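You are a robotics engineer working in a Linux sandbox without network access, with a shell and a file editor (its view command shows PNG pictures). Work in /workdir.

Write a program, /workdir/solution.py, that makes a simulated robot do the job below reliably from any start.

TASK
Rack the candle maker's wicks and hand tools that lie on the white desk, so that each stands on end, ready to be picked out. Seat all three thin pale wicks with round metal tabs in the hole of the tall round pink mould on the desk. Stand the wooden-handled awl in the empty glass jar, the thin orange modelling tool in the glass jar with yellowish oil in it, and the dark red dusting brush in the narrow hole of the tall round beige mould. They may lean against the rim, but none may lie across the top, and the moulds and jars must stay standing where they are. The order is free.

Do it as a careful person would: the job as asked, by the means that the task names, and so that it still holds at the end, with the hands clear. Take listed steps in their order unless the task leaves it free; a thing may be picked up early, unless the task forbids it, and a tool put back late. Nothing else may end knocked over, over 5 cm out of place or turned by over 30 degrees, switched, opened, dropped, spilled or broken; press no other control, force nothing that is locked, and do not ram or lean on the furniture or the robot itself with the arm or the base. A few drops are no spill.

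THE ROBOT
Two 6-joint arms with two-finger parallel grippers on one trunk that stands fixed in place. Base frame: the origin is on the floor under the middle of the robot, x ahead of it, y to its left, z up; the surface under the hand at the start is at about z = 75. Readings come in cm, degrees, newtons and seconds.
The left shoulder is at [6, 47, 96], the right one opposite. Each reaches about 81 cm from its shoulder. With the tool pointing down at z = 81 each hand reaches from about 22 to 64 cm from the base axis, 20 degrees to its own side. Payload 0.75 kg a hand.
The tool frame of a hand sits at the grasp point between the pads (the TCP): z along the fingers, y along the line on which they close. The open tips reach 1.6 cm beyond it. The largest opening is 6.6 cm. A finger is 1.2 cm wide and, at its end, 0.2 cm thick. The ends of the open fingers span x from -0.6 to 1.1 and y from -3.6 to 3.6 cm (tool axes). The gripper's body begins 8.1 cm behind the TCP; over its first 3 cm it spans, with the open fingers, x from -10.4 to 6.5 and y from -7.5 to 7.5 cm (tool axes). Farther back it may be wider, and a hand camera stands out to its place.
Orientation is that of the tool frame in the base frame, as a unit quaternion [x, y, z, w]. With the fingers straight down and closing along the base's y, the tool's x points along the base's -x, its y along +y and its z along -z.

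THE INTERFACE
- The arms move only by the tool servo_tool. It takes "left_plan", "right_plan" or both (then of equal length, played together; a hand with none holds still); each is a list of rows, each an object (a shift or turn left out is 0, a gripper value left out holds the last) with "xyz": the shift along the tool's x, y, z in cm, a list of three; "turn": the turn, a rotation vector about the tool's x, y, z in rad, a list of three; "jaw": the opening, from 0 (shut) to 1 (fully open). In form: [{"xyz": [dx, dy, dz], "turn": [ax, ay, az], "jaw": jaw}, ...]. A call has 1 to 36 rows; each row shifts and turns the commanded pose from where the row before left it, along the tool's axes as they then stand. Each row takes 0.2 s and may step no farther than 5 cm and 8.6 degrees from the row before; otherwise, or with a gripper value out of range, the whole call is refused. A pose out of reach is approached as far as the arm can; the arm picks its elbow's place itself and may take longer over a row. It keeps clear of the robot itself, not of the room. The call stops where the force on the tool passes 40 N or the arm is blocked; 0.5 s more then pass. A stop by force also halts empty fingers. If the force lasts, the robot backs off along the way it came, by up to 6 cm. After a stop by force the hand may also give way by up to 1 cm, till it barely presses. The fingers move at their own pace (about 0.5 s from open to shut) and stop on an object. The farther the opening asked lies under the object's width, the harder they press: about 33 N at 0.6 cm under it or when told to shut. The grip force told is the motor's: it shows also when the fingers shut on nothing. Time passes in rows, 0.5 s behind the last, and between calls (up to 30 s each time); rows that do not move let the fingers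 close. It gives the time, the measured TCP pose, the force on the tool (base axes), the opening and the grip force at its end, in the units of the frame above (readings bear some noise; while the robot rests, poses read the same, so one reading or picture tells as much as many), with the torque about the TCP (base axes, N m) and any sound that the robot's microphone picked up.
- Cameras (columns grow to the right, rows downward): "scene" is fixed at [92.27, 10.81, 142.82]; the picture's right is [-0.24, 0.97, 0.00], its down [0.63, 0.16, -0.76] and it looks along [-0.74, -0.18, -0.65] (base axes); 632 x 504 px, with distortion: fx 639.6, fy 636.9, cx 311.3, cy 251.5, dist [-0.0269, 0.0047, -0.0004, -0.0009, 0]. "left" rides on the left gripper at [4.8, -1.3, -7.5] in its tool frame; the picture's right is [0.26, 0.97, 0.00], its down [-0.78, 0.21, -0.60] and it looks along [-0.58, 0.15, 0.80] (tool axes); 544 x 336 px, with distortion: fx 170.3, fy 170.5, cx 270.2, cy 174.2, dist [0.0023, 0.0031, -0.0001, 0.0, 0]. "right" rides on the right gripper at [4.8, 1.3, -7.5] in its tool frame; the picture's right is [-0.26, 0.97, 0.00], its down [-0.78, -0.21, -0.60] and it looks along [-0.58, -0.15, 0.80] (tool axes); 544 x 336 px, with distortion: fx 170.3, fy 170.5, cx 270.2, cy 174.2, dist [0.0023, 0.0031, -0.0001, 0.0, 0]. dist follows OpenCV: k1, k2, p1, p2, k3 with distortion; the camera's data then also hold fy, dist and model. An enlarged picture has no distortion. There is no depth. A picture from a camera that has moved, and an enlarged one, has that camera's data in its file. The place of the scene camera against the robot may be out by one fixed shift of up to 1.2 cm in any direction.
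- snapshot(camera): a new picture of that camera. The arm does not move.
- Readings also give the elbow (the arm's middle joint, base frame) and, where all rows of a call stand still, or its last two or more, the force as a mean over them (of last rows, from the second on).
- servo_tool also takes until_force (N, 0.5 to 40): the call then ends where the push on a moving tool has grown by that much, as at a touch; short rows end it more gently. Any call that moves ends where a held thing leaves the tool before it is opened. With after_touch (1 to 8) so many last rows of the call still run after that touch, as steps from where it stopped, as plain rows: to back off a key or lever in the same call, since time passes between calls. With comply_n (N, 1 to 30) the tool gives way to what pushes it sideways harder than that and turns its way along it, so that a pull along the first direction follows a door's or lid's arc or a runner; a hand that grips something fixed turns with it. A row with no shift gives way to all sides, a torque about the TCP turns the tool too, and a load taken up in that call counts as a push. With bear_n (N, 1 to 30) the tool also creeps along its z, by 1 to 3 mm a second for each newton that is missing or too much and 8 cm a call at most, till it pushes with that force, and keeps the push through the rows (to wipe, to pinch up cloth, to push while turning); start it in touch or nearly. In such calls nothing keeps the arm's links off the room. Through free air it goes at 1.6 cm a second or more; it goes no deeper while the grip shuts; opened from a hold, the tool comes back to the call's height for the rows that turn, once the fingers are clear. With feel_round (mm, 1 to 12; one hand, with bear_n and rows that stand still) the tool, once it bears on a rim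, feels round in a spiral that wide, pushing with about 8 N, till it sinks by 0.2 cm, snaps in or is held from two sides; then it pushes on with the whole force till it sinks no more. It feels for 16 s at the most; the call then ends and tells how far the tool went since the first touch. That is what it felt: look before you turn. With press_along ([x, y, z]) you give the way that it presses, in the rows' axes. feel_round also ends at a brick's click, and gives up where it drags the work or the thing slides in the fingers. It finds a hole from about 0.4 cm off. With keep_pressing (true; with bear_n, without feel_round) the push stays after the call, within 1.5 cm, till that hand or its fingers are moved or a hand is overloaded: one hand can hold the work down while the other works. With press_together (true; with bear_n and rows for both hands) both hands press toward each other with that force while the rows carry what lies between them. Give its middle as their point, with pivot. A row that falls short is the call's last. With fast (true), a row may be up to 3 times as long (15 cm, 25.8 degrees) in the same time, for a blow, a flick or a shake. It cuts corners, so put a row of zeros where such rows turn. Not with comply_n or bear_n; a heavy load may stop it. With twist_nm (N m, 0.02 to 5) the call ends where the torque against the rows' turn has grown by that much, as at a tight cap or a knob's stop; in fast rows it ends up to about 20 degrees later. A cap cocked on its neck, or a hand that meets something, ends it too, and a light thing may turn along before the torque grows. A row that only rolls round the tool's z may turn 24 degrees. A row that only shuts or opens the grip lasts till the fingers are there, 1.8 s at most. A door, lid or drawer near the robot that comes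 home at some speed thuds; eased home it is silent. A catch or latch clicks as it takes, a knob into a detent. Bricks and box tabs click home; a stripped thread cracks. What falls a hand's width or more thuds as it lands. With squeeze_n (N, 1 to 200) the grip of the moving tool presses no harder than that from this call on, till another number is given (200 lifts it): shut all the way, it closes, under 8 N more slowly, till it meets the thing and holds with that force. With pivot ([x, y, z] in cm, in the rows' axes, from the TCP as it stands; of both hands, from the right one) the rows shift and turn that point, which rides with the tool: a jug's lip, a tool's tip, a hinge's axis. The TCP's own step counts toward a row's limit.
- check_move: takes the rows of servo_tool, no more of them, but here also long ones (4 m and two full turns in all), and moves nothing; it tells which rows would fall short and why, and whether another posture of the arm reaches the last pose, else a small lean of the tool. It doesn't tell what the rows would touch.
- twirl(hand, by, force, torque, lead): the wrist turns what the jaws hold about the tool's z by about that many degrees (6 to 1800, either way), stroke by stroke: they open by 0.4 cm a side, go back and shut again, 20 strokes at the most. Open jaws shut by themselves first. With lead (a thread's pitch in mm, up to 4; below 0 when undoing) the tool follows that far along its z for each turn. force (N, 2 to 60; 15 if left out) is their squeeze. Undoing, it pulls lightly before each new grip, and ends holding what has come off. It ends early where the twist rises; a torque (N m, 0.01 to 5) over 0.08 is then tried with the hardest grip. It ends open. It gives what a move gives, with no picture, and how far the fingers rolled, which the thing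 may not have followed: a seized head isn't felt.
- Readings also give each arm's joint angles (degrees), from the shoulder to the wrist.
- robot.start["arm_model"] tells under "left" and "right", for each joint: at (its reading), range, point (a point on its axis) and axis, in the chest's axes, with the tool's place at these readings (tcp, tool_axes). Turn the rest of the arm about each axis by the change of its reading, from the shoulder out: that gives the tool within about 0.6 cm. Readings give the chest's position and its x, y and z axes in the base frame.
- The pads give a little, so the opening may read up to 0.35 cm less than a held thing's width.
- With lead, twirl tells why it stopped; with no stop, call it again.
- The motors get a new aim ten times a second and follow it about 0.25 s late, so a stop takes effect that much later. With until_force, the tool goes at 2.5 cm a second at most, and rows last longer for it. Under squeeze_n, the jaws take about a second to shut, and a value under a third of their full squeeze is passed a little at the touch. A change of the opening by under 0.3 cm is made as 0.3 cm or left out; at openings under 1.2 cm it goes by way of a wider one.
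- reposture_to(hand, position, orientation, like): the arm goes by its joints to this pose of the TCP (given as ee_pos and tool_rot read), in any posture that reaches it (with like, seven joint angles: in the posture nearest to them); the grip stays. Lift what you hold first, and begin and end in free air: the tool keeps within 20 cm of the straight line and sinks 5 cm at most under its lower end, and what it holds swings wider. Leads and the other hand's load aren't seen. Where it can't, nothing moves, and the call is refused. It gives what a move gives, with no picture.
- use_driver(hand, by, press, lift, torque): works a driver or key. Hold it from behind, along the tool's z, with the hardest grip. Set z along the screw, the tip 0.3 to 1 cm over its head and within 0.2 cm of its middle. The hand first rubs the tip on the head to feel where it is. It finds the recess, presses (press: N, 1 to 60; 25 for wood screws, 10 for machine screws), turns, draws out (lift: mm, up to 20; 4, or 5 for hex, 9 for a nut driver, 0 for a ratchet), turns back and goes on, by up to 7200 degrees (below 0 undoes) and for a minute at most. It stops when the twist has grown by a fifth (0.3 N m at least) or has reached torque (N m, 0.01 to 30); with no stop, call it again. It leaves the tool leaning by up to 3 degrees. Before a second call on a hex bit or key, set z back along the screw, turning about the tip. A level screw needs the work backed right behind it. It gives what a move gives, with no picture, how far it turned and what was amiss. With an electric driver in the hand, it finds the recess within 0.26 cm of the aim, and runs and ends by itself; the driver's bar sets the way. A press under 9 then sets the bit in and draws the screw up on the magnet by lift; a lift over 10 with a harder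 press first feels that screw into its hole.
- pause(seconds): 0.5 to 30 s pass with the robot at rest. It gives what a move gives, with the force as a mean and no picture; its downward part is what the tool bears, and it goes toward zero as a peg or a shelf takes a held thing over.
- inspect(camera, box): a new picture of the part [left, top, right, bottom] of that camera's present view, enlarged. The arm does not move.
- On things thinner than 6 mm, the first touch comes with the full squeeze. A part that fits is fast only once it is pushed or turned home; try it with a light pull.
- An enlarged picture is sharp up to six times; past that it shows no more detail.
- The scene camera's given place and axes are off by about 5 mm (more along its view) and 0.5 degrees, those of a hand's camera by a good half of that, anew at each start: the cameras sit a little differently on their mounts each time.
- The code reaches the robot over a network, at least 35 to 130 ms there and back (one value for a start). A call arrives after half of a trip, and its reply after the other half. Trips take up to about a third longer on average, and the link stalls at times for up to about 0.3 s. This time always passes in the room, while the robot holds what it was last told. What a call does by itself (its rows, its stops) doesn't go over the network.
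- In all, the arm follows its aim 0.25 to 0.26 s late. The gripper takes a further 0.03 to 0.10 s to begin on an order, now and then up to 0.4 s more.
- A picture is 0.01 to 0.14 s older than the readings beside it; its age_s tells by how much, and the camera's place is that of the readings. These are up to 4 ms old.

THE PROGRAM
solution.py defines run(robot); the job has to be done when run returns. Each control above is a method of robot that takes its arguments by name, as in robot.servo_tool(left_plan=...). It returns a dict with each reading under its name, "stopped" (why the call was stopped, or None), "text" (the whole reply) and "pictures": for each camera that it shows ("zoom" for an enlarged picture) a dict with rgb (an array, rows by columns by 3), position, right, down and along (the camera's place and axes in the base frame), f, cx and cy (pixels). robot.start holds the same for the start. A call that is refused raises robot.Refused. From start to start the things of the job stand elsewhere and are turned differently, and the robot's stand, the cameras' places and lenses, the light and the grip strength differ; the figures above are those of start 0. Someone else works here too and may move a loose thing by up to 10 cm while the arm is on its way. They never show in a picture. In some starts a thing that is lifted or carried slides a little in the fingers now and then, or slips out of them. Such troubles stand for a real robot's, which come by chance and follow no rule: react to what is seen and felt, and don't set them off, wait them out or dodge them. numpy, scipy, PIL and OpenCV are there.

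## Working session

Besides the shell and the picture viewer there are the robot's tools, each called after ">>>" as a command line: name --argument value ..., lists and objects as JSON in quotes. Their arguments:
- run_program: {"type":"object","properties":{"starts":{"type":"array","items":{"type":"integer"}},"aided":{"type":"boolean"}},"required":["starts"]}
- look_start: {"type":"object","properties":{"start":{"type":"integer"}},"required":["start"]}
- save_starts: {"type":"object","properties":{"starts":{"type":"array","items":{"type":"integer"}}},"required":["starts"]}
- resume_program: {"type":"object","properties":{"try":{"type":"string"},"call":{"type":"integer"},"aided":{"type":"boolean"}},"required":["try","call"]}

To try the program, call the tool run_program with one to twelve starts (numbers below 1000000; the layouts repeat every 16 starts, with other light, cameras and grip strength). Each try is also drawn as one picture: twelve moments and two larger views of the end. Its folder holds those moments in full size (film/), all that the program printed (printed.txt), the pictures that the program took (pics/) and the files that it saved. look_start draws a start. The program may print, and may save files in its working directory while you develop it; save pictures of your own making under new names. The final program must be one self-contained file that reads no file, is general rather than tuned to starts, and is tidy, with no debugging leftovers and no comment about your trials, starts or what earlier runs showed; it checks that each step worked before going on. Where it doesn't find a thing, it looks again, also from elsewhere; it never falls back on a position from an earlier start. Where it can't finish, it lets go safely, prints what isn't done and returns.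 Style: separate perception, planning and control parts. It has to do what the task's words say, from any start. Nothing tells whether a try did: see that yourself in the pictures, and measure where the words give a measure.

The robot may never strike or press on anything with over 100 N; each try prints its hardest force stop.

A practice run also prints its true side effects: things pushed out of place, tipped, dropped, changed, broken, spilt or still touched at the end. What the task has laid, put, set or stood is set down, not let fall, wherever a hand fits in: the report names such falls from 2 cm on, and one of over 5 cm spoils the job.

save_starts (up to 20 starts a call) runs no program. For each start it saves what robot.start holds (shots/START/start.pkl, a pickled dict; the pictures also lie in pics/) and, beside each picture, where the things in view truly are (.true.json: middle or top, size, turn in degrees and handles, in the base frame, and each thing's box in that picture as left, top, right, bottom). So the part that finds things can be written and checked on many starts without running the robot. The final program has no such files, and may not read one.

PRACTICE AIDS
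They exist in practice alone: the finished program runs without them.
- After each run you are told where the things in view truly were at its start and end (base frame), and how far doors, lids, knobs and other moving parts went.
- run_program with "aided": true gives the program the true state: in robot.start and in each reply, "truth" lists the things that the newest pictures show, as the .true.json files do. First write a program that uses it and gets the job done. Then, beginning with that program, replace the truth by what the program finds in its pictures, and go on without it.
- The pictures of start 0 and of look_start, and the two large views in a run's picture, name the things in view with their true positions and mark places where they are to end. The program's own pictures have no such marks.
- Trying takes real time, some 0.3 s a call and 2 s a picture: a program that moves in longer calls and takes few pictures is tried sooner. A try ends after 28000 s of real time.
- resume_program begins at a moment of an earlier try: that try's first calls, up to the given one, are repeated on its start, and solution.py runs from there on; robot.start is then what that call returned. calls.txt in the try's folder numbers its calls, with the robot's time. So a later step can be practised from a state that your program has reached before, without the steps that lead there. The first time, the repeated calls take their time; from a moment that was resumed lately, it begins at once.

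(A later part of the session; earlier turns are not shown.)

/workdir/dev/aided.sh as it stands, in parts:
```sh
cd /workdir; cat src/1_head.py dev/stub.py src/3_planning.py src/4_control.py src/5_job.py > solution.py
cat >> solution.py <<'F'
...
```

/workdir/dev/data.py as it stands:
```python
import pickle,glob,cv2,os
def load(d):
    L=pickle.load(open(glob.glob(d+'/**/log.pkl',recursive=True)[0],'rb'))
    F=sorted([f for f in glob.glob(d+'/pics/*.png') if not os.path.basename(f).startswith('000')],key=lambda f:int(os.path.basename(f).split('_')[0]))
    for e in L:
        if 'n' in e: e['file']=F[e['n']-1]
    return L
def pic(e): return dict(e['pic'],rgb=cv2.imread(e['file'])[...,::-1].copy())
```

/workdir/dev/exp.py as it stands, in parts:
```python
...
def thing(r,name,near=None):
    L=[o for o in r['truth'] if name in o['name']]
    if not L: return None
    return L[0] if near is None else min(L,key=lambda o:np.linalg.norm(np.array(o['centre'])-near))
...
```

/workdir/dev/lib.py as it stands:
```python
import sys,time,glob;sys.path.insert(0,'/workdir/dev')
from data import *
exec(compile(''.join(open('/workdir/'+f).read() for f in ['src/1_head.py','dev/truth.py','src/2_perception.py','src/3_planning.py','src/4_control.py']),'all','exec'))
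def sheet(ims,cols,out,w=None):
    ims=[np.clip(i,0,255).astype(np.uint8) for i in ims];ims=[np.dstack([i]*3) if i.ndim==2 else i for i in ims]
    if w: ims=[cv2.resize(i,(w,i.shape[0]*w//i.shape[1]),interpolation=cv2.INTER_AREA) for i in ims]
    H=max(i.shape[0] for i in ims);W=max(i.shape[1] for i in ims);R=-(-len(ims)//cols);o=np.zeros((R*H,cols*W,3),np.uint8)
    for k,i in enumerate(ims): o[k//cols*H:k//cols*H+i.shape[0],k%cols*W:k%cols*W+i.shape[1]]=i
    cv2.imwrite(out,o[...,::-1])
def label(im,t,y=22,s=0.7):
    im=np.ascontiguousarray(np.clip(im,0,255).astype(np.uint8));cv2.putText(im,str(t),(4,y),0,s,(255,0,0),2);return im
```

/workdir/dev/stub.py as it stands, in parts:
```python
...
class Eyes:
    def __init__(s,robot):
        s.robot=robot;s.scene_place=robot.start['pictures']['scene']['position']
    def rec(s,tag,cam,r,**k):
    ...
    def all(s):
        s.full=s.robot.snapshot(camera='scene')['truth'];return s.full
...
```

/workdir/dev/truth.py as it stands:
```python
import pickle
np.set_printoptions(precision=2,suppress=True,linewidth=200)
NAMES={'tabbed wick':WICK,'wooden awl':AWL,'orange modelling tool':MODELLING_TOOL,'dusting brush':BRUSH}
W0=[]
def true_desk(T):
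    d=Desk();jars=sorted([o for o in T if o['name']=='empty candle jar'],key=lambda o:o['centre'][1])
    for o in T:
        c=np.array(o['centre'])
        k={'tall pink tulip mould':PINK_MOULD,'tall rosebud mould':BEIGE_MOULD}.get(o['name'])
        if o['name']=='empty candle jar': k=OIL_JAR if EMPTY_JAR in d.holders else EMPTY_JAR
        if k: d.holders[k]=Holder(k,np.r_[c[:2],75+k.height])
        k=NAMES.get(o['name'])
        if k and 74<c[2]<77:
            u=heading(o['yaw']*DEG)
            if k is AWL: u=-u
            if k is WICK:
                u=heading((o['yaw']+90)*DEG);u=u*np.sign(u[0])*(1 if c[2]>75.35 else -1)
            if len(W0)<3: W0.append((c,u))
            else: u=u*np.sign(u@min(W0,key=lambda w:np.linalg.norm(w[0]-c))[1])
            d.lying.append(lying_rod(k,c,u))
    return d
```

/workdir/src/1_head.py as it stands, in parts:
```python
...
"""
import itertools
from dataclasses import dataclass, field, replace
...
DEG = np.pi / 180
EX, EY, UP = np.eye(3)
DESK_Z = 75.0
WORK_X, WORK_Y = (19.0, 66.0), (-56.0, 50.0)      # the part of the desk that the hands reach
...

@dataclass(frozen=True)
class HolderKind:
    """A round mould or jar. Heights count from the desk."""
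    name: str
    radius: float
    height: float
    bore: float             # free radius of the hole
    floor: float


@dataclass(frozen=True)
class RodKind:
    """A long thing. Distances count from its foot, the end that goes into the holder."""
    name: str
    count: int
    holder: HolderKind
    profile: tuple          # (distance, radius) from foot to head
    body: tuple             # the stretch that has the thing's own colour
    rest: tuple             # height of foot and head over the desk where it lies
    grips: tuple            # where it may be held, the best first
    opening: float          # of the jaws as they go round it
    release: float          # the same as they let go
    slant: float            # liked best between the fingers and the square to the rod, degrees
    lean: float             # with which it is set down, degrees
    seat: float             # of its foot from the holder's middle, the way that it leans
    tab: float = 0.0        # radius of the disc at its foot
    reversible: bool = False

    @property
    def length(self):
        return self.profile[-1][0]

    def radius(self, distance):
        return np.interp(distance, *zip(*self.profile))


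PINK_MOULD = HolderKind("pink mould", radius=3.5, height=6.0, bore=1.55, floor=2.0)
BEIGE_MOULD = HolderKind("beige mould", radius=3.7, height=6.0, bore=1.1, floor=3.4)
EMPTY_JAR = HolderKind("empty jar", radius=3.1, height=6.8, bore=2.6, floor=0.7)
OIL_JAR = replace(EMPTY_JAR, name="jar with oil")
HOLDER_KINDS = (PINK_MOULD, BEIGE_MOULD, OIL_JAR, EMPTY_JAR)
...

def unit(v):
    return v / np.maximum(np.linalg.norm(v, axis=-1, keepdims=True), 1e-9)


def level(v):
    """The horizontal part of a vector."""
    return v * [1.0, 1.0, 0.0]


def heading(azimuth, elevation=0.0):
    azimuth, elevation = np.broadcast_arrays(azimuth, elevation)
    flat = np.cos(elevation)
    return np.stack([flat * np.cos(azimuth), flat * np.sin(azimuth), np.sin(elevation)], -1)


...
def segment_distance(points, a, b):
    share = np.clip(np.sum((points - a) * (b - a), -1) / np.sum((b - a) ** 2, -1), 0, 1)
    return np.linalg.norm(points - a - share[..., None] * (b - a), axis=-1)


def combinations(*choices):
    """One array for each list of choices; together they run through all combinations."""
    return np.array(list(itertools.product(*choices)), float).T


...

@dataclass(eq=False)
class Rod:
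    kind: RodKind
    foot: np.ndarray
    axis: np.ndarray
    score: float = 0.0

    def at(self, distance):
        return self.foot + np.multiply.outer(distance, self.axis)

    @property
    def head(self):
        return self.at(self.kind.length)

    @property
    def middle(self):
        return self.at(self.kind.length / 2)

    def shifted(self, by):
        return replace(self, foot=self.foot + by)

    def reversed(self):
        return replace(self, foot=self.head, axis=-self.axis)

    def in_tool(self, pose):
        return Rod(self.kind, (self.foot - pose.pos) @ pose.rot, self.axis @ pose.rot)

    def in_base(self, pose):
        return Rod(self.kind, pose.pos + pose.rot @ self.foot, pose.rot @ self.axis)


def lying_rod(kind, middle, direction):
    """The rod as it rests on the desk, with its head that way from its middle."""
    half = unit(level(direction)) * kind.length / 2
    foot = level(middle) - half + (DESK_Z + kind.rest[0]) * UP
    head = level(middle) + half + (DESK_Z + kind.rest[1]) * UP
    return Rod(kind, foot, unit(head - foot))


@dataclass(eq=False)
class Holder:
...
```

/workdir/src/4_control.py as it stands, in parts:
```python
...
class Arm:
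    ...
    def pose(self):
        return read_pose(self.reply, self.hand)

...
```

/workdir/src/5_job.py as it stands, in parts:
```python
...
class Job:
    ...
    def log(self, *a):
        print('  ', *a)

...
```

View /workdir/tmp/a.png

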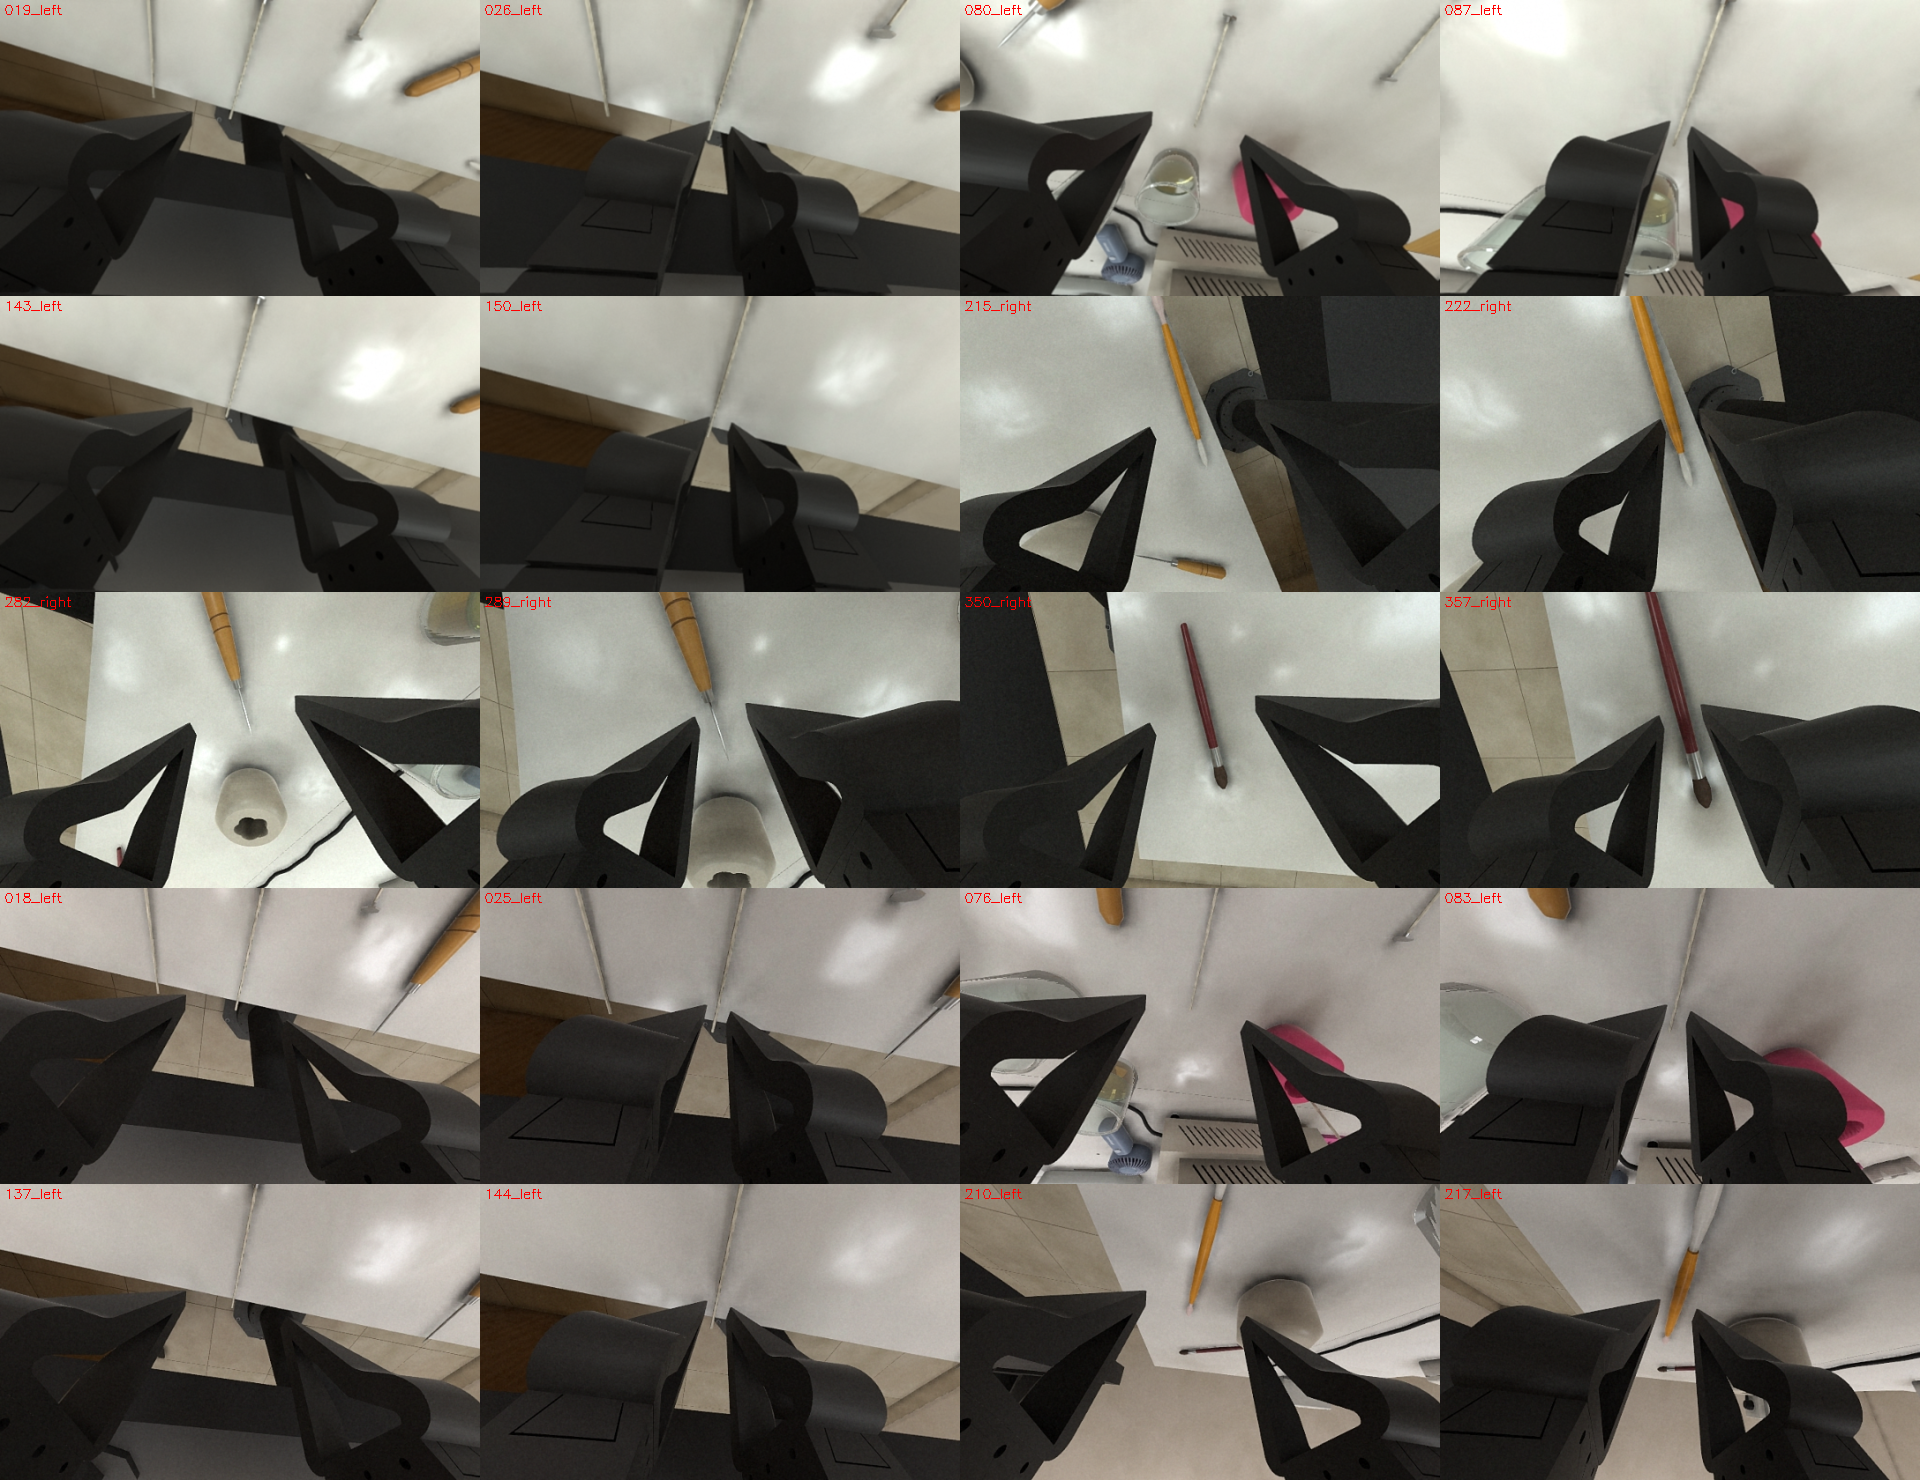

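```bash
cd /workdir; python - <<'E'
p='src/1_head.py';s=open(p).read()
a=s.index('@dataclass(frozen=True)\nclass HolderKind');b=s.index('def unit(v)')
s=s[:a]+'''@dataclass(frozen=True)
class HolderKind:
    """A round mould or jar. Heights count from the desk."""
    name: str
    radius: float
    height: float
    hole: float             # radius
    floor: float            # to which a rod is lowered
    colour: tuple           # redness and yellowness against the white desk; of a jar, its content's
    glass: bool = False


@dataclass(frozen=True)
class RodKind:
    """A long thing. Distances count from its foot, the end that goes into the holder."""
    name: str
    count: int
    holder: HolderKind
    profile: tuple          # (distance, radius) from foot to head
    colour: tuple
    body: tuple             # the stretch that has that colour
    rest: tuple             # height of foot and head over the desk where it lies
    grips: tuple            # where it may be held, the best first
    opening: float          # of the jaws as they go round it
    release: float          # the same as they let go
    slant: float            # liked best between the fingers and the square to the rod, degrees
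    lean: float             # with which it is set down, degrees
    seat: float             # of its foot from the holder's middle, the way that it leans
    tab: float = 0.0        # radius of the disc at its foot
    reversible: bool = False

    @property
    def length(self):
        return self.profile[-1][0]

    def radius(self, distance):
        return np.interp(distance, *zip(*self.profile))


PINK_MOULD = HolderKind("pink mould", radius=3.4, height=6.0, hole=2.0, floor=2.1, colour=(0.88, -0.37))
BEIGE_MOULD = HolderKind("beige mould", radius=3.5, height=6.0, hole=1.5, floor=3.4, colour=(0.04, 0.1))
EMPTY_JAR = HolderKind("empty jar", radius=3.1, height=6.8, hole=2.85, floor=0.7, colour=(), glass=True)
OIL_JAR = replace(EMPTY_JAR, name="jar with oil", colour=(0.1, 0.36))
HOLDER_KINDS = (PINK_MOULD, BEIGE_MOULD, OIL_JAR, EMPTY_JAR)

WICK = RodKind(
    "wick", 3, PINK_MOULD, profile=((0, 0.1), (10, 0.1)),
    colour=(0.04, 0.13), body=(0.4, 10), rest=(0.58, 0.08), grips=(7.8, 7.0),
    opening=1.5, release=0.8, slant=5, lean=0, seat=0.65, tab=0.58)
MODELLING_TOOL = RodKind(
    "modelling tool", 1, OIL_JAR,
    profile=((0, 0.05), (1.2, 0.35), (2.6, 0.17), (3.3, 0.17), (3.35, 0.28), (5, 0.45),
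             (12.2, 0.45), (13.85, 0.28), (13.9, 0.17), (14.6, 0.17), (16, 0.35), (17.2, 0.05)),
    colour=(0.37, 0.88), body=(3.35, 13.85), rest=(0.45, 0.45), grips=(10.2, 11.2, 9.4, 12.2),
    opening=2.4, release=2.4, slant=20, lean=27, seat=-1.6, reversible=True)
AWL = RodKind(
    "awl", 1, EMPTY_JAR,
    profile=((0, 0.03), (5.1, 0.12), (5.15, 0.35), (5.95, 0.37), (6, 0.45), (9, 0.72), (13, 0.8),
             (13.8, 0.45)),
    colour=(0.27, 0.49), body=(6, 13.8), rest=(0.65, 0.8), grips=(10.6, 11.6, 9.6),
    opening=3.2, release=3.2, slant=20, lean=27, seat=-1.6)
BRUSH = RodKind(
    "brush", 1, BEIGE_MOULD,
    profile=((0, 0.27), (8, 0.53), (11.5, 0.48), (13.6, 0.55), (14.8, 0.68), (16.2, 0.2)),
    colour=(0.56, -0.05), body=(0, 11.5), rest=(0.45, 0.68), grips=(8.6, 9.8, 7.4, 11),
    opening=2.6, release=2.6, slant=20, lean=15, seat=-0.2)
ROD_KINDS = (WICK, MODELLING_TOOL, AWL, BRUSH)


'''+s[b:]
a=s.index('@dataclass(eq=False)\nclass Rod');b=s.index('@dataclass\nclass Desk')
s=s[:a]+'''@dataclass(eq=False)
class Rod:
    """A long thing in space; it may also hold a whole batch of places for it."""
    kind: RodKind
    foot: np.ndarray
    axis: np.ndarray
    score: float = 0.0

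    def at(self, distance):
        if np.ndim(distance):
            return self.foot[..., None, :] + distance[:, None] * self.axis[..., None, :]
        return self.foot + distance * self.axis

    @property
    def head(self):
        return self.at(self.kind.length)

    @property
    def middle(self):
        """Of its body."""
        return self.at(np.mean(self.kind.body))

    def shifted(self, by):
        return replace(self, foot=self.foot + by)

    def reversed(self):
        return replace(self, foot=self.head, axis=-self.axis)

    def in_tool(self, pose):
        return Rod(self.kind, (self.foot - pose.pos) @ pose.rot, self.axis @ pose.rot)

    def in_base(self, pose):
        return Rod(self.kind, pose.pos + pose.rot @ self.foot, pose.rot @ self.axis)


def lying_rod(kind, middle, direction):
    """The rod as it rests on the desk, with its head that way from the middle of its body."""
    along = unit(level(direction))
    foot = level(middle) - np.mean(kind.body) * along + (DESK_Z + kind.rest[0]) * UP
    return Rod(kind, foot, unit(kind.length * along + (kind.rest[1] - kind.rest[0]) * UP))


@dataclass(eq=False)
class Holder:
    kind: HolderKind
    mouth: np.ndarray
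    score: float = 0.0

    def at(self, height):
        return self.mouth + np.multiply.outer(np.subtract(height, self.kind.height), UP)

    def shifted(self, by):
        return replace(self, mouth=self.mouth + by)


'''+s[b:]
s=s.replace('''    return np.array(list(itertools.product(*choices)), float).T''','''    return np.array(np.meshgrid(*choices, indexing="ij"), float).reshape(len(choices), -1)''')
open(p,'w').write(s)
for p in ('dev/truth.py','dev/stub.py'):
    s=open(p).read()
    s=s.replace("d.lying.append(lying_rod(k,c,u))","d.lying.append(lying_rod(k,c+u*(np.mean(k.body)-k.length/2),u))")
    open(p,'w').write(s)
E
cat > src/2_perception.py <<'E'
# ======================================================================================
# Perception
# ======================================================================================

PLAN_DETAIL = 14.0          # pixels per cm in a plan of the desk
SURE_ROD, SURE_HOLDER = 0.45, 0.45          # the least scores of things that count as seen
DESK_SPOTS = combinations(np.arange(*WORK_X, 1.5), np.arange(*WORK_Y, 1.5), (DESK_Z,)).T


def ramp(value, zero, one):
    return np.clip((value - zero) / (one - zero), 0, 1)


def blurred(layer, sigma):
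    return cv2.GaussianBlur(layer, (0, 0), sigma) if sigma else layer


class View:
    """A picture, the pinhole camera that took it, and the layers that things are sought in.

    Tint is the logarithm of the white desk's colour. Where the picture shows nothing, it is black."""

    def __init__(self, rgb, place, matrix, tint):
        self.rgb, self.place, self.matrix, self.tint = rgb, place, matrix, tint
        self.blur = 0.0
        self._layers = {}

    @classmethod
    def of(cls, picture, tint=None):
        lens = np.array([[picture["f"], 0, picture["cx"]], [0, picture["f"], picture["cy"]], [0, 0, 1]])
        axes = np.array([picture["right"], picture["down"], picture["along"]])
        view = cls(np.asarray(picture["rgb"], np.float32), np.array(picture["position"], float), lens @ axes, tint)
        if tint is None:
            colours = np.log(view.sample(view.rgb, DESK_SPOTS[None])[0] + 8)
            whiteness = colours.min(1)
            view.tint = np.median(colours[whiteness > np.sort(whiteness)[-20] - 0.4], 0)
        return view

    def but(self, **changes):
        """The same picture with another place or blur."""
        view = copy.copy(self)
        vars(view).update(changes)
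        return view

    @property
    def size(self):
        return np.array(self.rgb.shape[1::-1])

    def project(self, points):
        rays = (points - self.place).reshape(-1, 3) @ self.matrix.T
        return (rays[:, :2] / np.maximum(rays[:, 2:], 0.5)).reshape(*points.shape[:-1], 2)

    def cast(self, pixels, z):
        """Where the rays through the pixels reach the height z."""
        rays = np.insert(np.asarray(pixels, float), 2, 1, axis=-1) @ np.linalg.inv(self.matrix).T
        return self.place + rays * (z - self.place[2]) / rays[..., 2:]

    def sample(self, layer, points):
        pixels = self.project(points).astype(np.float32).reshape(len(points), -1, 2)
        return cv2.remap(layer, pixels, None, cv2.INTER_LINEAR).reshape(points.shape[:-1] + layer.shape[2:])

    def layer(self, make, *arguments):
        """What make draws from this picture, blurred; each is worked out once."""
        sharp, soft = ((make, arguments, blur) for blur in (0.0, self.blur))
        if sharp not in self._layers:
            self._layers[sharp] = make(self.but(blur=0.0), *arguments).astype(np.float32)
        if soft not in self._layers:
            self._layers[soft] = blurred(self._layers[sharp], self.blur)
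        return self._layers[soft]

    def outline(self, lines):
        """How well edges run along the pieces of lines given by their points: 1 at best, 0 by chance."""
        across, down = np.moveaxis(unit(np.diff(self.project(lines), axis=-2)), -1, 0)
        edge = self.sample(self.layer(edges), (lines[..., 1:, :] + lines[..., :-1, :]) / 2)
        return edge[..., 0] * (down ** 2 - across ** 2) - 2 * edge[..., 1] * across * down


def tones(view):
    """Brightness, redness and yellowness against the desk, as logarithms."""
    red, green, blue = np.moveaxis(np.log(blurred(view.rgb, 0.7) + 8) - view.tint, -1, 0)
    bright = np.maximum(red, green)
    return np.dstack([bright - np.percentile(bright[::4, ::4], 92), red - green, green - blue])


def edges(view):
    """Edges as vectors up to 1 long, at twice the angle of their normal, so that their sign drops out."""
    weighted = view.layer(tones) * np.float32([1.0, 1.0, 1.5])
    dx, dy = (cv2.Sobel(weighted, -1, *order, scale=1 / 8) for order in ((1, 0), (0, 1)))
    xx, yy, xy = (blurred(product.sum(2), 0.8) for product in (dx * dx, dy * dy, dx * dy))
    return np.dstack([xx - yy, 2 * xy]) / (np.sqrt(xx + yy) * (np.sqrt(xx + yy) + 0.015) + 1e-9)[..., None]


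def shown(view):
    """0 on the black robot and where there is no picture."""
    bright, red, _ = np.moveaxis(view.layer(tones), -1, 0)
    return ramp(bright + 2 * np.maximum(red - 0.15, 0), -1.1, -0.8)


def likeness(view, colour):
    """1 where the picture has the colour. A pale one differs so little from the desk that it is given
    a gentle slope, on which only the contrast to the surroundings counts."""
    bright, red, yellow = np.moveaxis(view.layer(tones), -1, 0)
    strength = np.dot(colour, colour)
    if strength < 0.05:
        return 4 * np.exp(-5 * np.sqrt((red - colour[0]) ** 2 + (yellow - colour[1]) ** 2
                                       + (0.2 * np.minimum(bright + 0.4, 0)) ** 2))
    along = (red * colour[0] + yellow * colour[1]) / strength
    aside = np.abs(red * colour[1] - yellow * colour[0]) / strength
    return ramp(along, 0.5, 0.75) * ramp(along, 1.7, 1.4) * ramp(aside, 0.3, 0.15)


def plan_view(tiles, low, high):
    """Joins pictures from one place into the view of a camera there that looks straight down at the
    part of the desk between the corners low and high."""
    place = tiles[0].place
    f = PLAN_DETAIL * (place[2] - DESK_Z)
    row, column = PLAN_DETAIL * (place[:2] - low)
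    matrix = np.array([[f, 0, column], [0, f, row], [0, 0, 1]]) @ np.array([EY, EX, -UP])
    size = tuple(int(n) for n in PLAN_DETAIL * np.subtract(high, low)[::-1])
    total = 0
    for tile in tiles:
        across, down = (np.clip(np.minimum(np.arange(n), np.arange(n)[::-1]) - 3, 0, 40) for n in tile.size)
        weight = np.outer(down, across).astype(np.float32)
        total = total + cv2.warpPerspective(np.dstack([tile.rgb * weight[..., None], weight]),
                                            matrix @ np.linalg.inv(tile.matrix), size)
    return View(total[..., :3] / np.maximum(total[..., 3:], 1e-3), place, matrix, tiles[0].tint)


def arc(middle, first, second, radius, degrees):
    """Points round a batch of middles, from the direction first toward second."""
    angle = np.asarray(degrees)[:, None] * DEG
    return middle[:, None] + radius * (np.cos(angle) * first[:, None] + np.sin(angle) * second[:, None])


def rod_scores(view, rods, hidden=0.0):
    """How well each of a batch of rods shows in the view, but for a hidden length at its foot.

    Its body must stand out by its colour, stop at its ends, and the rest must show its outline."""
    kind = rods.kind
    colour = view.layer(likeness, kind.colour)
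    side = unit(np.cross(rods.axis, rods.foot - view.place))

    def beside(distances, offsets):
        return rods.at(distances)[:, None] + np.asarray(offsets)[..., None] * side[:, None, None]

    start, end = max(kind.body[0], hidden), kind.body[1]
    near_ends = np.r_[start + 0.2, start + 0.5, end - 0.5, end - 0.2]
    past_ends = np.r_[start - 0.2, start - 0.6, end + 0.6, end + 0.2]
    distances = np.r_[near_ends, past_ends, np.linspace(start + 1, end - 1, 11)]
    radius = kind.radius(np.clip(distances, start, end))
    strip = view.sample(colour, beside(distances, np.outer([-1, 1, -1, 1], radius) * [[1], [1], [0.5], [0.5]]
                                       + [[-0.2], [0.2], [0], [0]]))
    contrast = np.tanh(1.5 * np.maximum(strip[:, 2:].mean(1) - strip[:, :2].max(1), 0))
    covered = 1 - view.sample(view.layer(shown), rods.at(distances[8:]))
    body = np.maximum(contrast[:, 8:], 0.3 * covered).mean(1)
    ends = contrast[:, :4].mean(1) - contrast[:, 4:8].mean(1)
    if kind.tab:
        rest = view.outline(arc(rods.foot, side, np.cross(side, rods.axis), kind.tab, np.arange(0, 361, 30)))
    else:
        distances = np.linspace(*((0.5, start) if start > hidden else (end, kind.length - 0.3)), 8)
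        rest = view.outline(beside(distances, np.outer([-1, 1], kind.radius(distances)))).mean(1)
    return 0.7 * body + 0.25 * ends + 0.35 * body * rest.mean(1)


def holder_scores(view, holders):
    """How well each of a batch of holders shows in the view, by its outline and its mouth."""
    kind, mouth = holders.kind, holders.mouth
    far = unit(level(mouth - view.place))
    left = np.cross(UP, far)
    all_round = np.arange(0, 361, 20)

    def ring(radius, degrees=all_round, middle=mouth):
        return arc(middle, far, left, radius, degrees)

    flanks = ring(kind.radius, (-90, 90))[:, :, None] - np.linspace(0.5, 0.6 * kind.height, 5)[:, None] * UP
    flanks = view.outline(flanks).mean((1, 2))
    if kind.glass:
        rim = np.mean([view.outline(ring(1.015 * radius)) for radius in (kind.hole, kind.radius)], (0, 2))
        return rim + 0.3 * flanks
    hole = 0
    for width in (0.15, 0.35, 0.6):
        inner, outer = (view.sample(view.layer(tones), ring(kind.hole + by, all_round[1:]))[..., 0] for by in (-width, width))
        hole += np.tanh((outer - inner) / 0.3).mean(1) / 3
    face = ring(0.75 * kind.radius, all_round[1:])
    face = np.minimum(view.sample(view.layer(likeness, kind.colour), face), 1).mean(1)
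    return face * (0.9 * hole + 0.2 * flanks)


def best_fit(view, scores, vary, reach, step, rounds=3):
    """The thing that shows best among vary(offsets), on a grid of offsets and then on finer ones.

    Where the picture leaves it open, small offsets are preferred."""
    reach, step, best = np.array(reach, float), np.array(step, float), np.zeros(len(reach))
    pull = 0.02 / reach ** 2
    for _ in range(rounds):
        grid = best + combinations(*(np.arange(-n, n + 1) for n in np.round(reach / step))).T * step
        parts = np.array_split(grid, len(grid) // 2000 + 1)
        values = np.concatenate([scores(view, vary(*part.T[..., None])) for part in parts])
        index = np.argmax(values - grid ** 2 @ pull)
        best, reach, step = grid[index], step, step / 3
    return replace(vary(*best[:, None]), score=values[index])


def fit_lying(view, rod, reach, swing=9 * DEG):
    """The lying rod as the view shows it, within reach (along and across) of where it is thought to be."""
    along = unit(level(rod.axis))
    across = np.cross(UP, along)
    fine = 1.0 if rod.kind.tab else 2.0

    def vary(ahead, aside, angle):
        return lying_rod(rod.kind, rod.middle + ahead * along + aside * across, along + angle * across)

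    return best_fit(view, rod_scores, vary, (*reach, swing), (0.45, 0.12 * fine, 1.5 * DEG * fine))


def fit_holder(view, holder, reach):
    return best_fit(view, holder_scores, lambda x, y: holder.shifted(x * EX + y * EY), (reach, reach), (0.15, 0.15))


def peaks(layer, spacing, most):
    """Rows and columns of the highest local maxima."""
    tops = np.argwhere((layer > 0) & (layer >= cv2.dilate(layer, np.ones((spacing, spacing), np.uint8))))
    return tops[np.argsort(-layer[tuple(tops.T)])[:most]]


def on_desk(points):
    return np.all((points[..., :2] > (WORK_X[0], WORK_Y[0])) & (points[..., :2] < (WORK_X[1], WORK_Y[1])), -1)


def seek_holders(plan, kind):
    """The best places for a holder of that shape in a plan of the desk."""
    spacing = 5
    scale = (plan.place[2] - DESK_Z) / (plan.place[2] - DESK_Z - kind.height) * PLAN_DETAIL
    radius = scale * ((kind.hole + kind.radius) / 2 if kind.glass else kind.hole)
    down, across = np.mgrid[-int(radius) - 8:int(radius) + 9, -int(radius) - 8:int(radius) + 9]
    distance = np.hypot(across, down) + 1e-6
    ring = np.exp(-((distance - radius) / 3) ** 2) / distance ** 2
    edge = plan.layer(edges)
    votes = (cv2.filter2D(edge[..., 0], -1, ring * (across ** 2 - down ** 2))
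             + cv2.filter2D(edge[..., 1], -1, ring * 2 * across * down))
    mouths = plan.cast(peaks(votes, 15, 60)[:, ::-1], DESK_Z + kind.height)
    mouths = mouths[on_desk(mouths)]
    if not len(mouths):
        return []
    rough = holder_scores(plan.but(blur=1.5), Holder(kind, mouths))
    found = [fit_holder(plan, Holder(kind, mouth), 0.6) for mouth in mouths[np.argsort(-rough)[:6]]]
    return sorted(found, key=lambda holder: -holder.score)


def oiliness(view, jar):
    middle = jar.at(np.array([1.0, 2.0, 3.0]))
    inside = arc(middle, EX[None], EY[None], 1.5, np.arange(0, 360, 30))
    _, red, yellow = np.moveaxis(view.sample(view.layer(tones), inside), -1, 0)
    return np.median(yellow - 0.0 * red)


def seek_rods(plan, kind):
    """The best places for lying rods of that kind in a plan of the desk."""
    width = int(PLAN_DETAIL * (4 * kind.radius(kind.grips[0]) + 0.3)) | 1
    thin = cv2.morphologyEx(plan.layer(likeness, kind.colour), cv2.MORPH_TOPHAT, np.ones((width, width), np.uint8))
    seeds = plan.cast(peaks(blurred(np.minimum(thin, 1), max(width / 8, 1.5)) - 0.2, 15, 400)[:, ::-1], DESK_Z + np.mean(kind.rest))
    rough = []
    directions = heading(np.arange(0, 360, 2 if kind.tab else 4) * DEG)
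    for seed in seeds[on_desk(seeds)][:40 * kind.count]:
        scores = rod_scores(plan, lying_rod(kind, seed, directions))
        rough.append((scores.max(), seed, directions[scores.argmax()]))
    found = []
    for _, seed, direction in sorted(rough, key=lambda entry: -entry[0]):
        if len(found) < kind.count + 3 and all(segment_distance(seed, rod.foot, rod.head) > 0.6 for rod in found):
            ways = [fit_lying(plan, lying_rod(kind, seed, sign * direction), (5, 0.3), 3 * DEG) for sign in (1, -1)]
            found.append(max(ways, key=lambda rod: rod.score))
            found[-1].margin = abs(ways[0].score - ways[1].score)
    return sorted(found, key=lambda rod: -rod.score)


E
sed -i 's/^import itertools/import copy\nimport itertools/; /cached_property/d' src/1_head.py
cat >> dev/lib.py <<'E'
def wide_tint(d,cam):
    import json
    f='%s/pics/000_%s'%(d,cam)
    p=json.load(open(f+'.json'));p=p.get('camera',p) if isinstance(p.get('camera'),dict) else p
    return View.of(dict(p,rgb=cv2.imread(f+'.png')[...,::-1])).tint
def centre(r): return r.at(r.kind.length/2)
def draw_rod(im,v,r,c=(0,0,255)):
    s=np.linspace(0,r.kind.length,40);side=unit(np.cross(r.axis,r.foot-v.place));R=r.kind.radius(s)[:,None]+(0.15 if r.kind.tab else 0)
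    P=v.project(np.r_[r.at(s)+R*side,(r.at(s)-R*side)[::-1]]);cv2.polylines(im,[np.int32(P*16)],True,c,1,cv2.LINE_AA,4)
    P=v.project(arc(r.foot[None],side[None],np.cross(side,r.axis)[None],r.kind.tab or .1,np.arange(0,360,20))[0]);cv2.polylines(im,[np.int32(P*16)],True,(0,200,0),1,cv2.LINE_AA,4)
def draw_holder(im,v,h,c=(0,0,255)):
    for r,z in((h.kind.hole,0),(h.kind.radius,0),(h.kind.radius,h.kind.height)):
        P=v.project(h.mouth-z*UP+r*heading(np.arange(0,360,10)*DEG))
        for p in P: cv2.circle(im,tuple(np.int32(p*16)),12,c,-1,cv2.LINE_AA,4)
E
cat > dev/t_survey.py <<'E'
import sys;sys.path.insert(0,'dev')
from lib import *
R=['009_start0','010_start1','013_start2','009_start3','010_start4','010_start5']+['013_start%d'%i for i in range(6,17)]
if sys.argv[1:]: R=[R[int(i)] for i in sys.argv[1:]]
ims=[]
for r in R:
    L=load('runs/'+r);tint=wide_tint('runs/'+r,'scene');T=[View.of(pic(e),tint) for e in L if e['tag']=='tile6'];W0.clear();d=true_desk(L[0]['truth'])
    t=time.time();v=plan_view(T,(17,-56),(72,52));im=label(v.rgb,r,50,2);o=r[4:]
    for k in (PINK_MOULD,BEIGE_MOULD,EMPTY_JAR):
        F=seek_holders(v,k);G=[]
        for f in F:
            if all(np.linalg.norm(f.mouth-g.mouth)>1 for g in G): G.append(f)
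        n=1+k.glass
        if k is PINK_MOULD: sh=G[0].mouth-d.holders[k].mouth
        o+=' |'+k.name[0]
        for f in G[:n]:
            e=min((f.mouth-h.mouth-sh for h in d.holders.values()),key=np.linalg.norm);o+=' %.2f(%.1f)'%(f.score,np.linalg.norm(e))+(' o%.2f'%oiliness(v,f) if k.glass else '');draw_holder(im,v,f)
        o+=' /%.2f'%G[n].score
    for k in ROD_KINDS:
        F=seek_rods(v,k);o+=' |'+k.name[0]
        for f in F[:k.count]:
            e=min((centre(f)-centre(x)-sh for x in d.lying if x.kind is k),key=np.linalg.norm);o+=' %.2f(%.1f,%.2f)'%(f.score,np.linalg.norm(e),f.margin);draw_rod(im,v,f)
        o+=' /%.2f'%(F[k.count].score if len(F)>k.count else 0)
    print(o.replace('0.','.'),round(time.time()-t,1));ims.append(im)
sheet(ims,3 if len(ims)>4 else 1,'tmp/a.png',660 if len(ims)>4 else None)
E
cat runs/013_start6/pics/000_scene.json | head -c 400; python dev/t_survey.py
```

```text
{"position": [80.92, 43.72, 146.2], "right": [-0.6348, 0.7727, 0.0], "down": [0.5527, 0.454, -0.6989], "along": [-0.54, -0.4436, -0.7152], "f": 570.2, "cx": 311.3, "cy": 251.5, "fy": 567.9, "dist": [-0.0269, 0.0047, -0.0004, -0.0009, 0], "model": "radial", "age_s": 0.104}start0 |p .99(.0) /.00 |b .93(.3) /.61 |e .95(.2) o.13 .81(.2) o.02 /.70 |w .75(.1,.18) .65(.1,.17) .58(.4,.10) /.42 |m 1.07(.3,.02) /.29 |a 1.14(.4,.30) /.82 |b 1.14(.3,.17) /.24 0.8
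start1 |p .99(.0) /.00 |b .92(.5) /.62 |e .91(.1) o.14 .82(.2) o.02 /.70 |w .72(.1,.11) .67(.1,.07) .64(.1,.15) /.47 |m 1.06(.4,.04) /.36 |a 1.10(.2,.30) /.85 |b 1.12(.6,.34) /.24 0.8
start2 |p 1.04(.0) /.43 |b .90(.8) /.54 |e .98(.3) o.16 .87(.5) o.03 /.74 |w .83(.5,.09) .77(.5,.07) .75(.5,.15) /.47 |m .59(.7,.02) /.39 |a 1.09(.7,.30) /.58 |b 1.00(1.9,.10) /.34 0.7
start3 |p 1.02(.0) /-.00 |b .91(.9) /.59 |e .85(.5) o.03 .79(.5) o.30 /.71 |w .83(.2,.07) .79(.3,.13) .66(.2,.11) /.44 |m 1.08(1.2,.01) /.42 |a 1.12(.4,.28) /.82 |b 1.05(1.8,.24) /.28 0.7
start4 |p 1.03(.0) /.42 |b .93(.5) /.46 |e .95(.2) o.36 .85(.3) o.03 /.78 |w .73(.2,.17) .68(.3,.13) .66(.2,.15) /.36 |m 1.10(.8,.01) /.47 |a 1.09(.4,.25) /.85 |b 1.10(.7,.37) /.31 0.7
start5 |p 1.03(.0) /-.00 |b .93(.1) /.53 |e .95(.1) o.15 .92(.2) o-.00 /.68 |w .75(.1,.00) .73(.1,.09) .68(.0,.03) /.42 |m 1.08(.2,.02) /.42 |a 1.12(.1,.25) /.91 |b 1.05(.3,.21) /.25 0.7
start6 |p 1.04(.0) /.35 |b .92(.6) /.50 |e .96(.3) o.15 .88(.3) o.03 /.72 |w .85(.3,.24) .68(.2,.16) .67(.2,.14) /.40 |m 1.09(.8,.01) /.47 |a 1.12(.6,.27) /.85 |b 1.01(1.3,.14) /.34 0.7
start7 |p .94(.0) /.00 |b .92(.3) /.64 |e .90(.2) o.17 .82(.2) o.03 /.64 |w .69(.3,.19) .65(.6,.29) .57(.2,.14) /.48 |m 1.07(.3,.00) /.37 |a 1.08(.3,.23) /.93 |b 1.12(.6,.35) /.32 0.7
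start8 |p 1.03(.0) /.00 |b .93(.6) /.69 |e .99(.3) o.03 .93(.0) o.34 /.68 |w .69(.1,.10) .66(.1,.13) .59(.5,.07) /.41 |m 1.07(.5,.01) /.52 |a 1.10(.2,.27) /.82 |b 1.14(.4,.33) /.24 0.7
start9 |p .94(.0) /-.00 |b .91(.9) /.72 |e .86(.7) o-.02 .83(.3) o.16 /.65 |w .87(.1,.21) .80(.1,.15) .79(.3,.22) /.36 |m 1.12(.8,.04) /.34 |a 1.07(.5,.23) /.72 |b 1.10(1.2,.38) /.35 0.8
start10 |p .90(.0) /.04 |b .92(.6) /.60 |e .94(.4) o.18 .85(.7) o.03 /.74 |w .81(.2,.39) .80(.3,.35) .77(.4,.29) /.44 |m 1.07(.9,.02) /.52 |a 1.11(1.0,.25) /.76 |b 1.13(.9,.48) /.40 0.8
start11 |p 1.02(.0) /-.00 |b .93(.6) /.57 |e .97(.1) o.24 .97(.3) o.02 /.69 |w .71(.2,.16) .64(.2,.13) .61(.2,.10) /.45 |m 1.10(.2,.01) /.33 |a 1.10(.3,.27) /.86 |b 1.11(.4,.37) /.24 0.8
start12 |p .99(.0) /.08 |b .93(.2) /.57 |e .97(.2) o.03 .94(.1) o.14 /.63 |w .79(.1,.21) .64(.1,.16) .62(.1,.17) /.43 |m 1.09(.2,.00) /.37 |a 1.11(.1,.31) /.72 |b 1.11(.3,.40) /.23 0.7
start13 |p .98(.0) /.00 |b .92(.5) /.62 |e .92(.4) o.15 .88(.4) o.02 /.68 |w .74(.5,.09) .73(.4,.19) .70(.6,.06) /.46 |m 1.09(.7,.00) /.32 |a 1.12(.6,.30) /.86 |b 1.13(.9,.30) /.29 0.7
start14 |p 1.02(.0) /.12 |b .93(.4) /.76 |e .79(.3) o.03 .78(.2) o.20 /.61 |w .91(.1,.27) .78(.2,.16) .74(.2,.13) /.40 |m 1.05(.4,.02) /.43 |a 1.12(.3,.27) /.83 |b 1.13(.3,.40) /.40 0.7
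start15 |p 1.04(.0) /.02 |b .94(.3) /.56 |e .91(.2) o.16 .87(.3) o.02 /.67 |w .89(.3,.17) .77(.2,.16) .64(.2,.11) /.36 |m 1.09(.3,.03) /.35 |a 1.02(.2,.20) /.76 |b 1.02(.7,.23) /.32 0.7
start16 |p 1.00(.0) /.00 |b .94(.6) /.55 |e .96(.2) o.30 .92(.3) o.03 /.74 |w .77(.2,.17) .67(.2,.20) .64(.1,.16) /.53 |m 1.08(.4,.00) /.29 |a 1.12(.3,.28) /.81 |b 1.14(.6,.18) /.27 0.7
```

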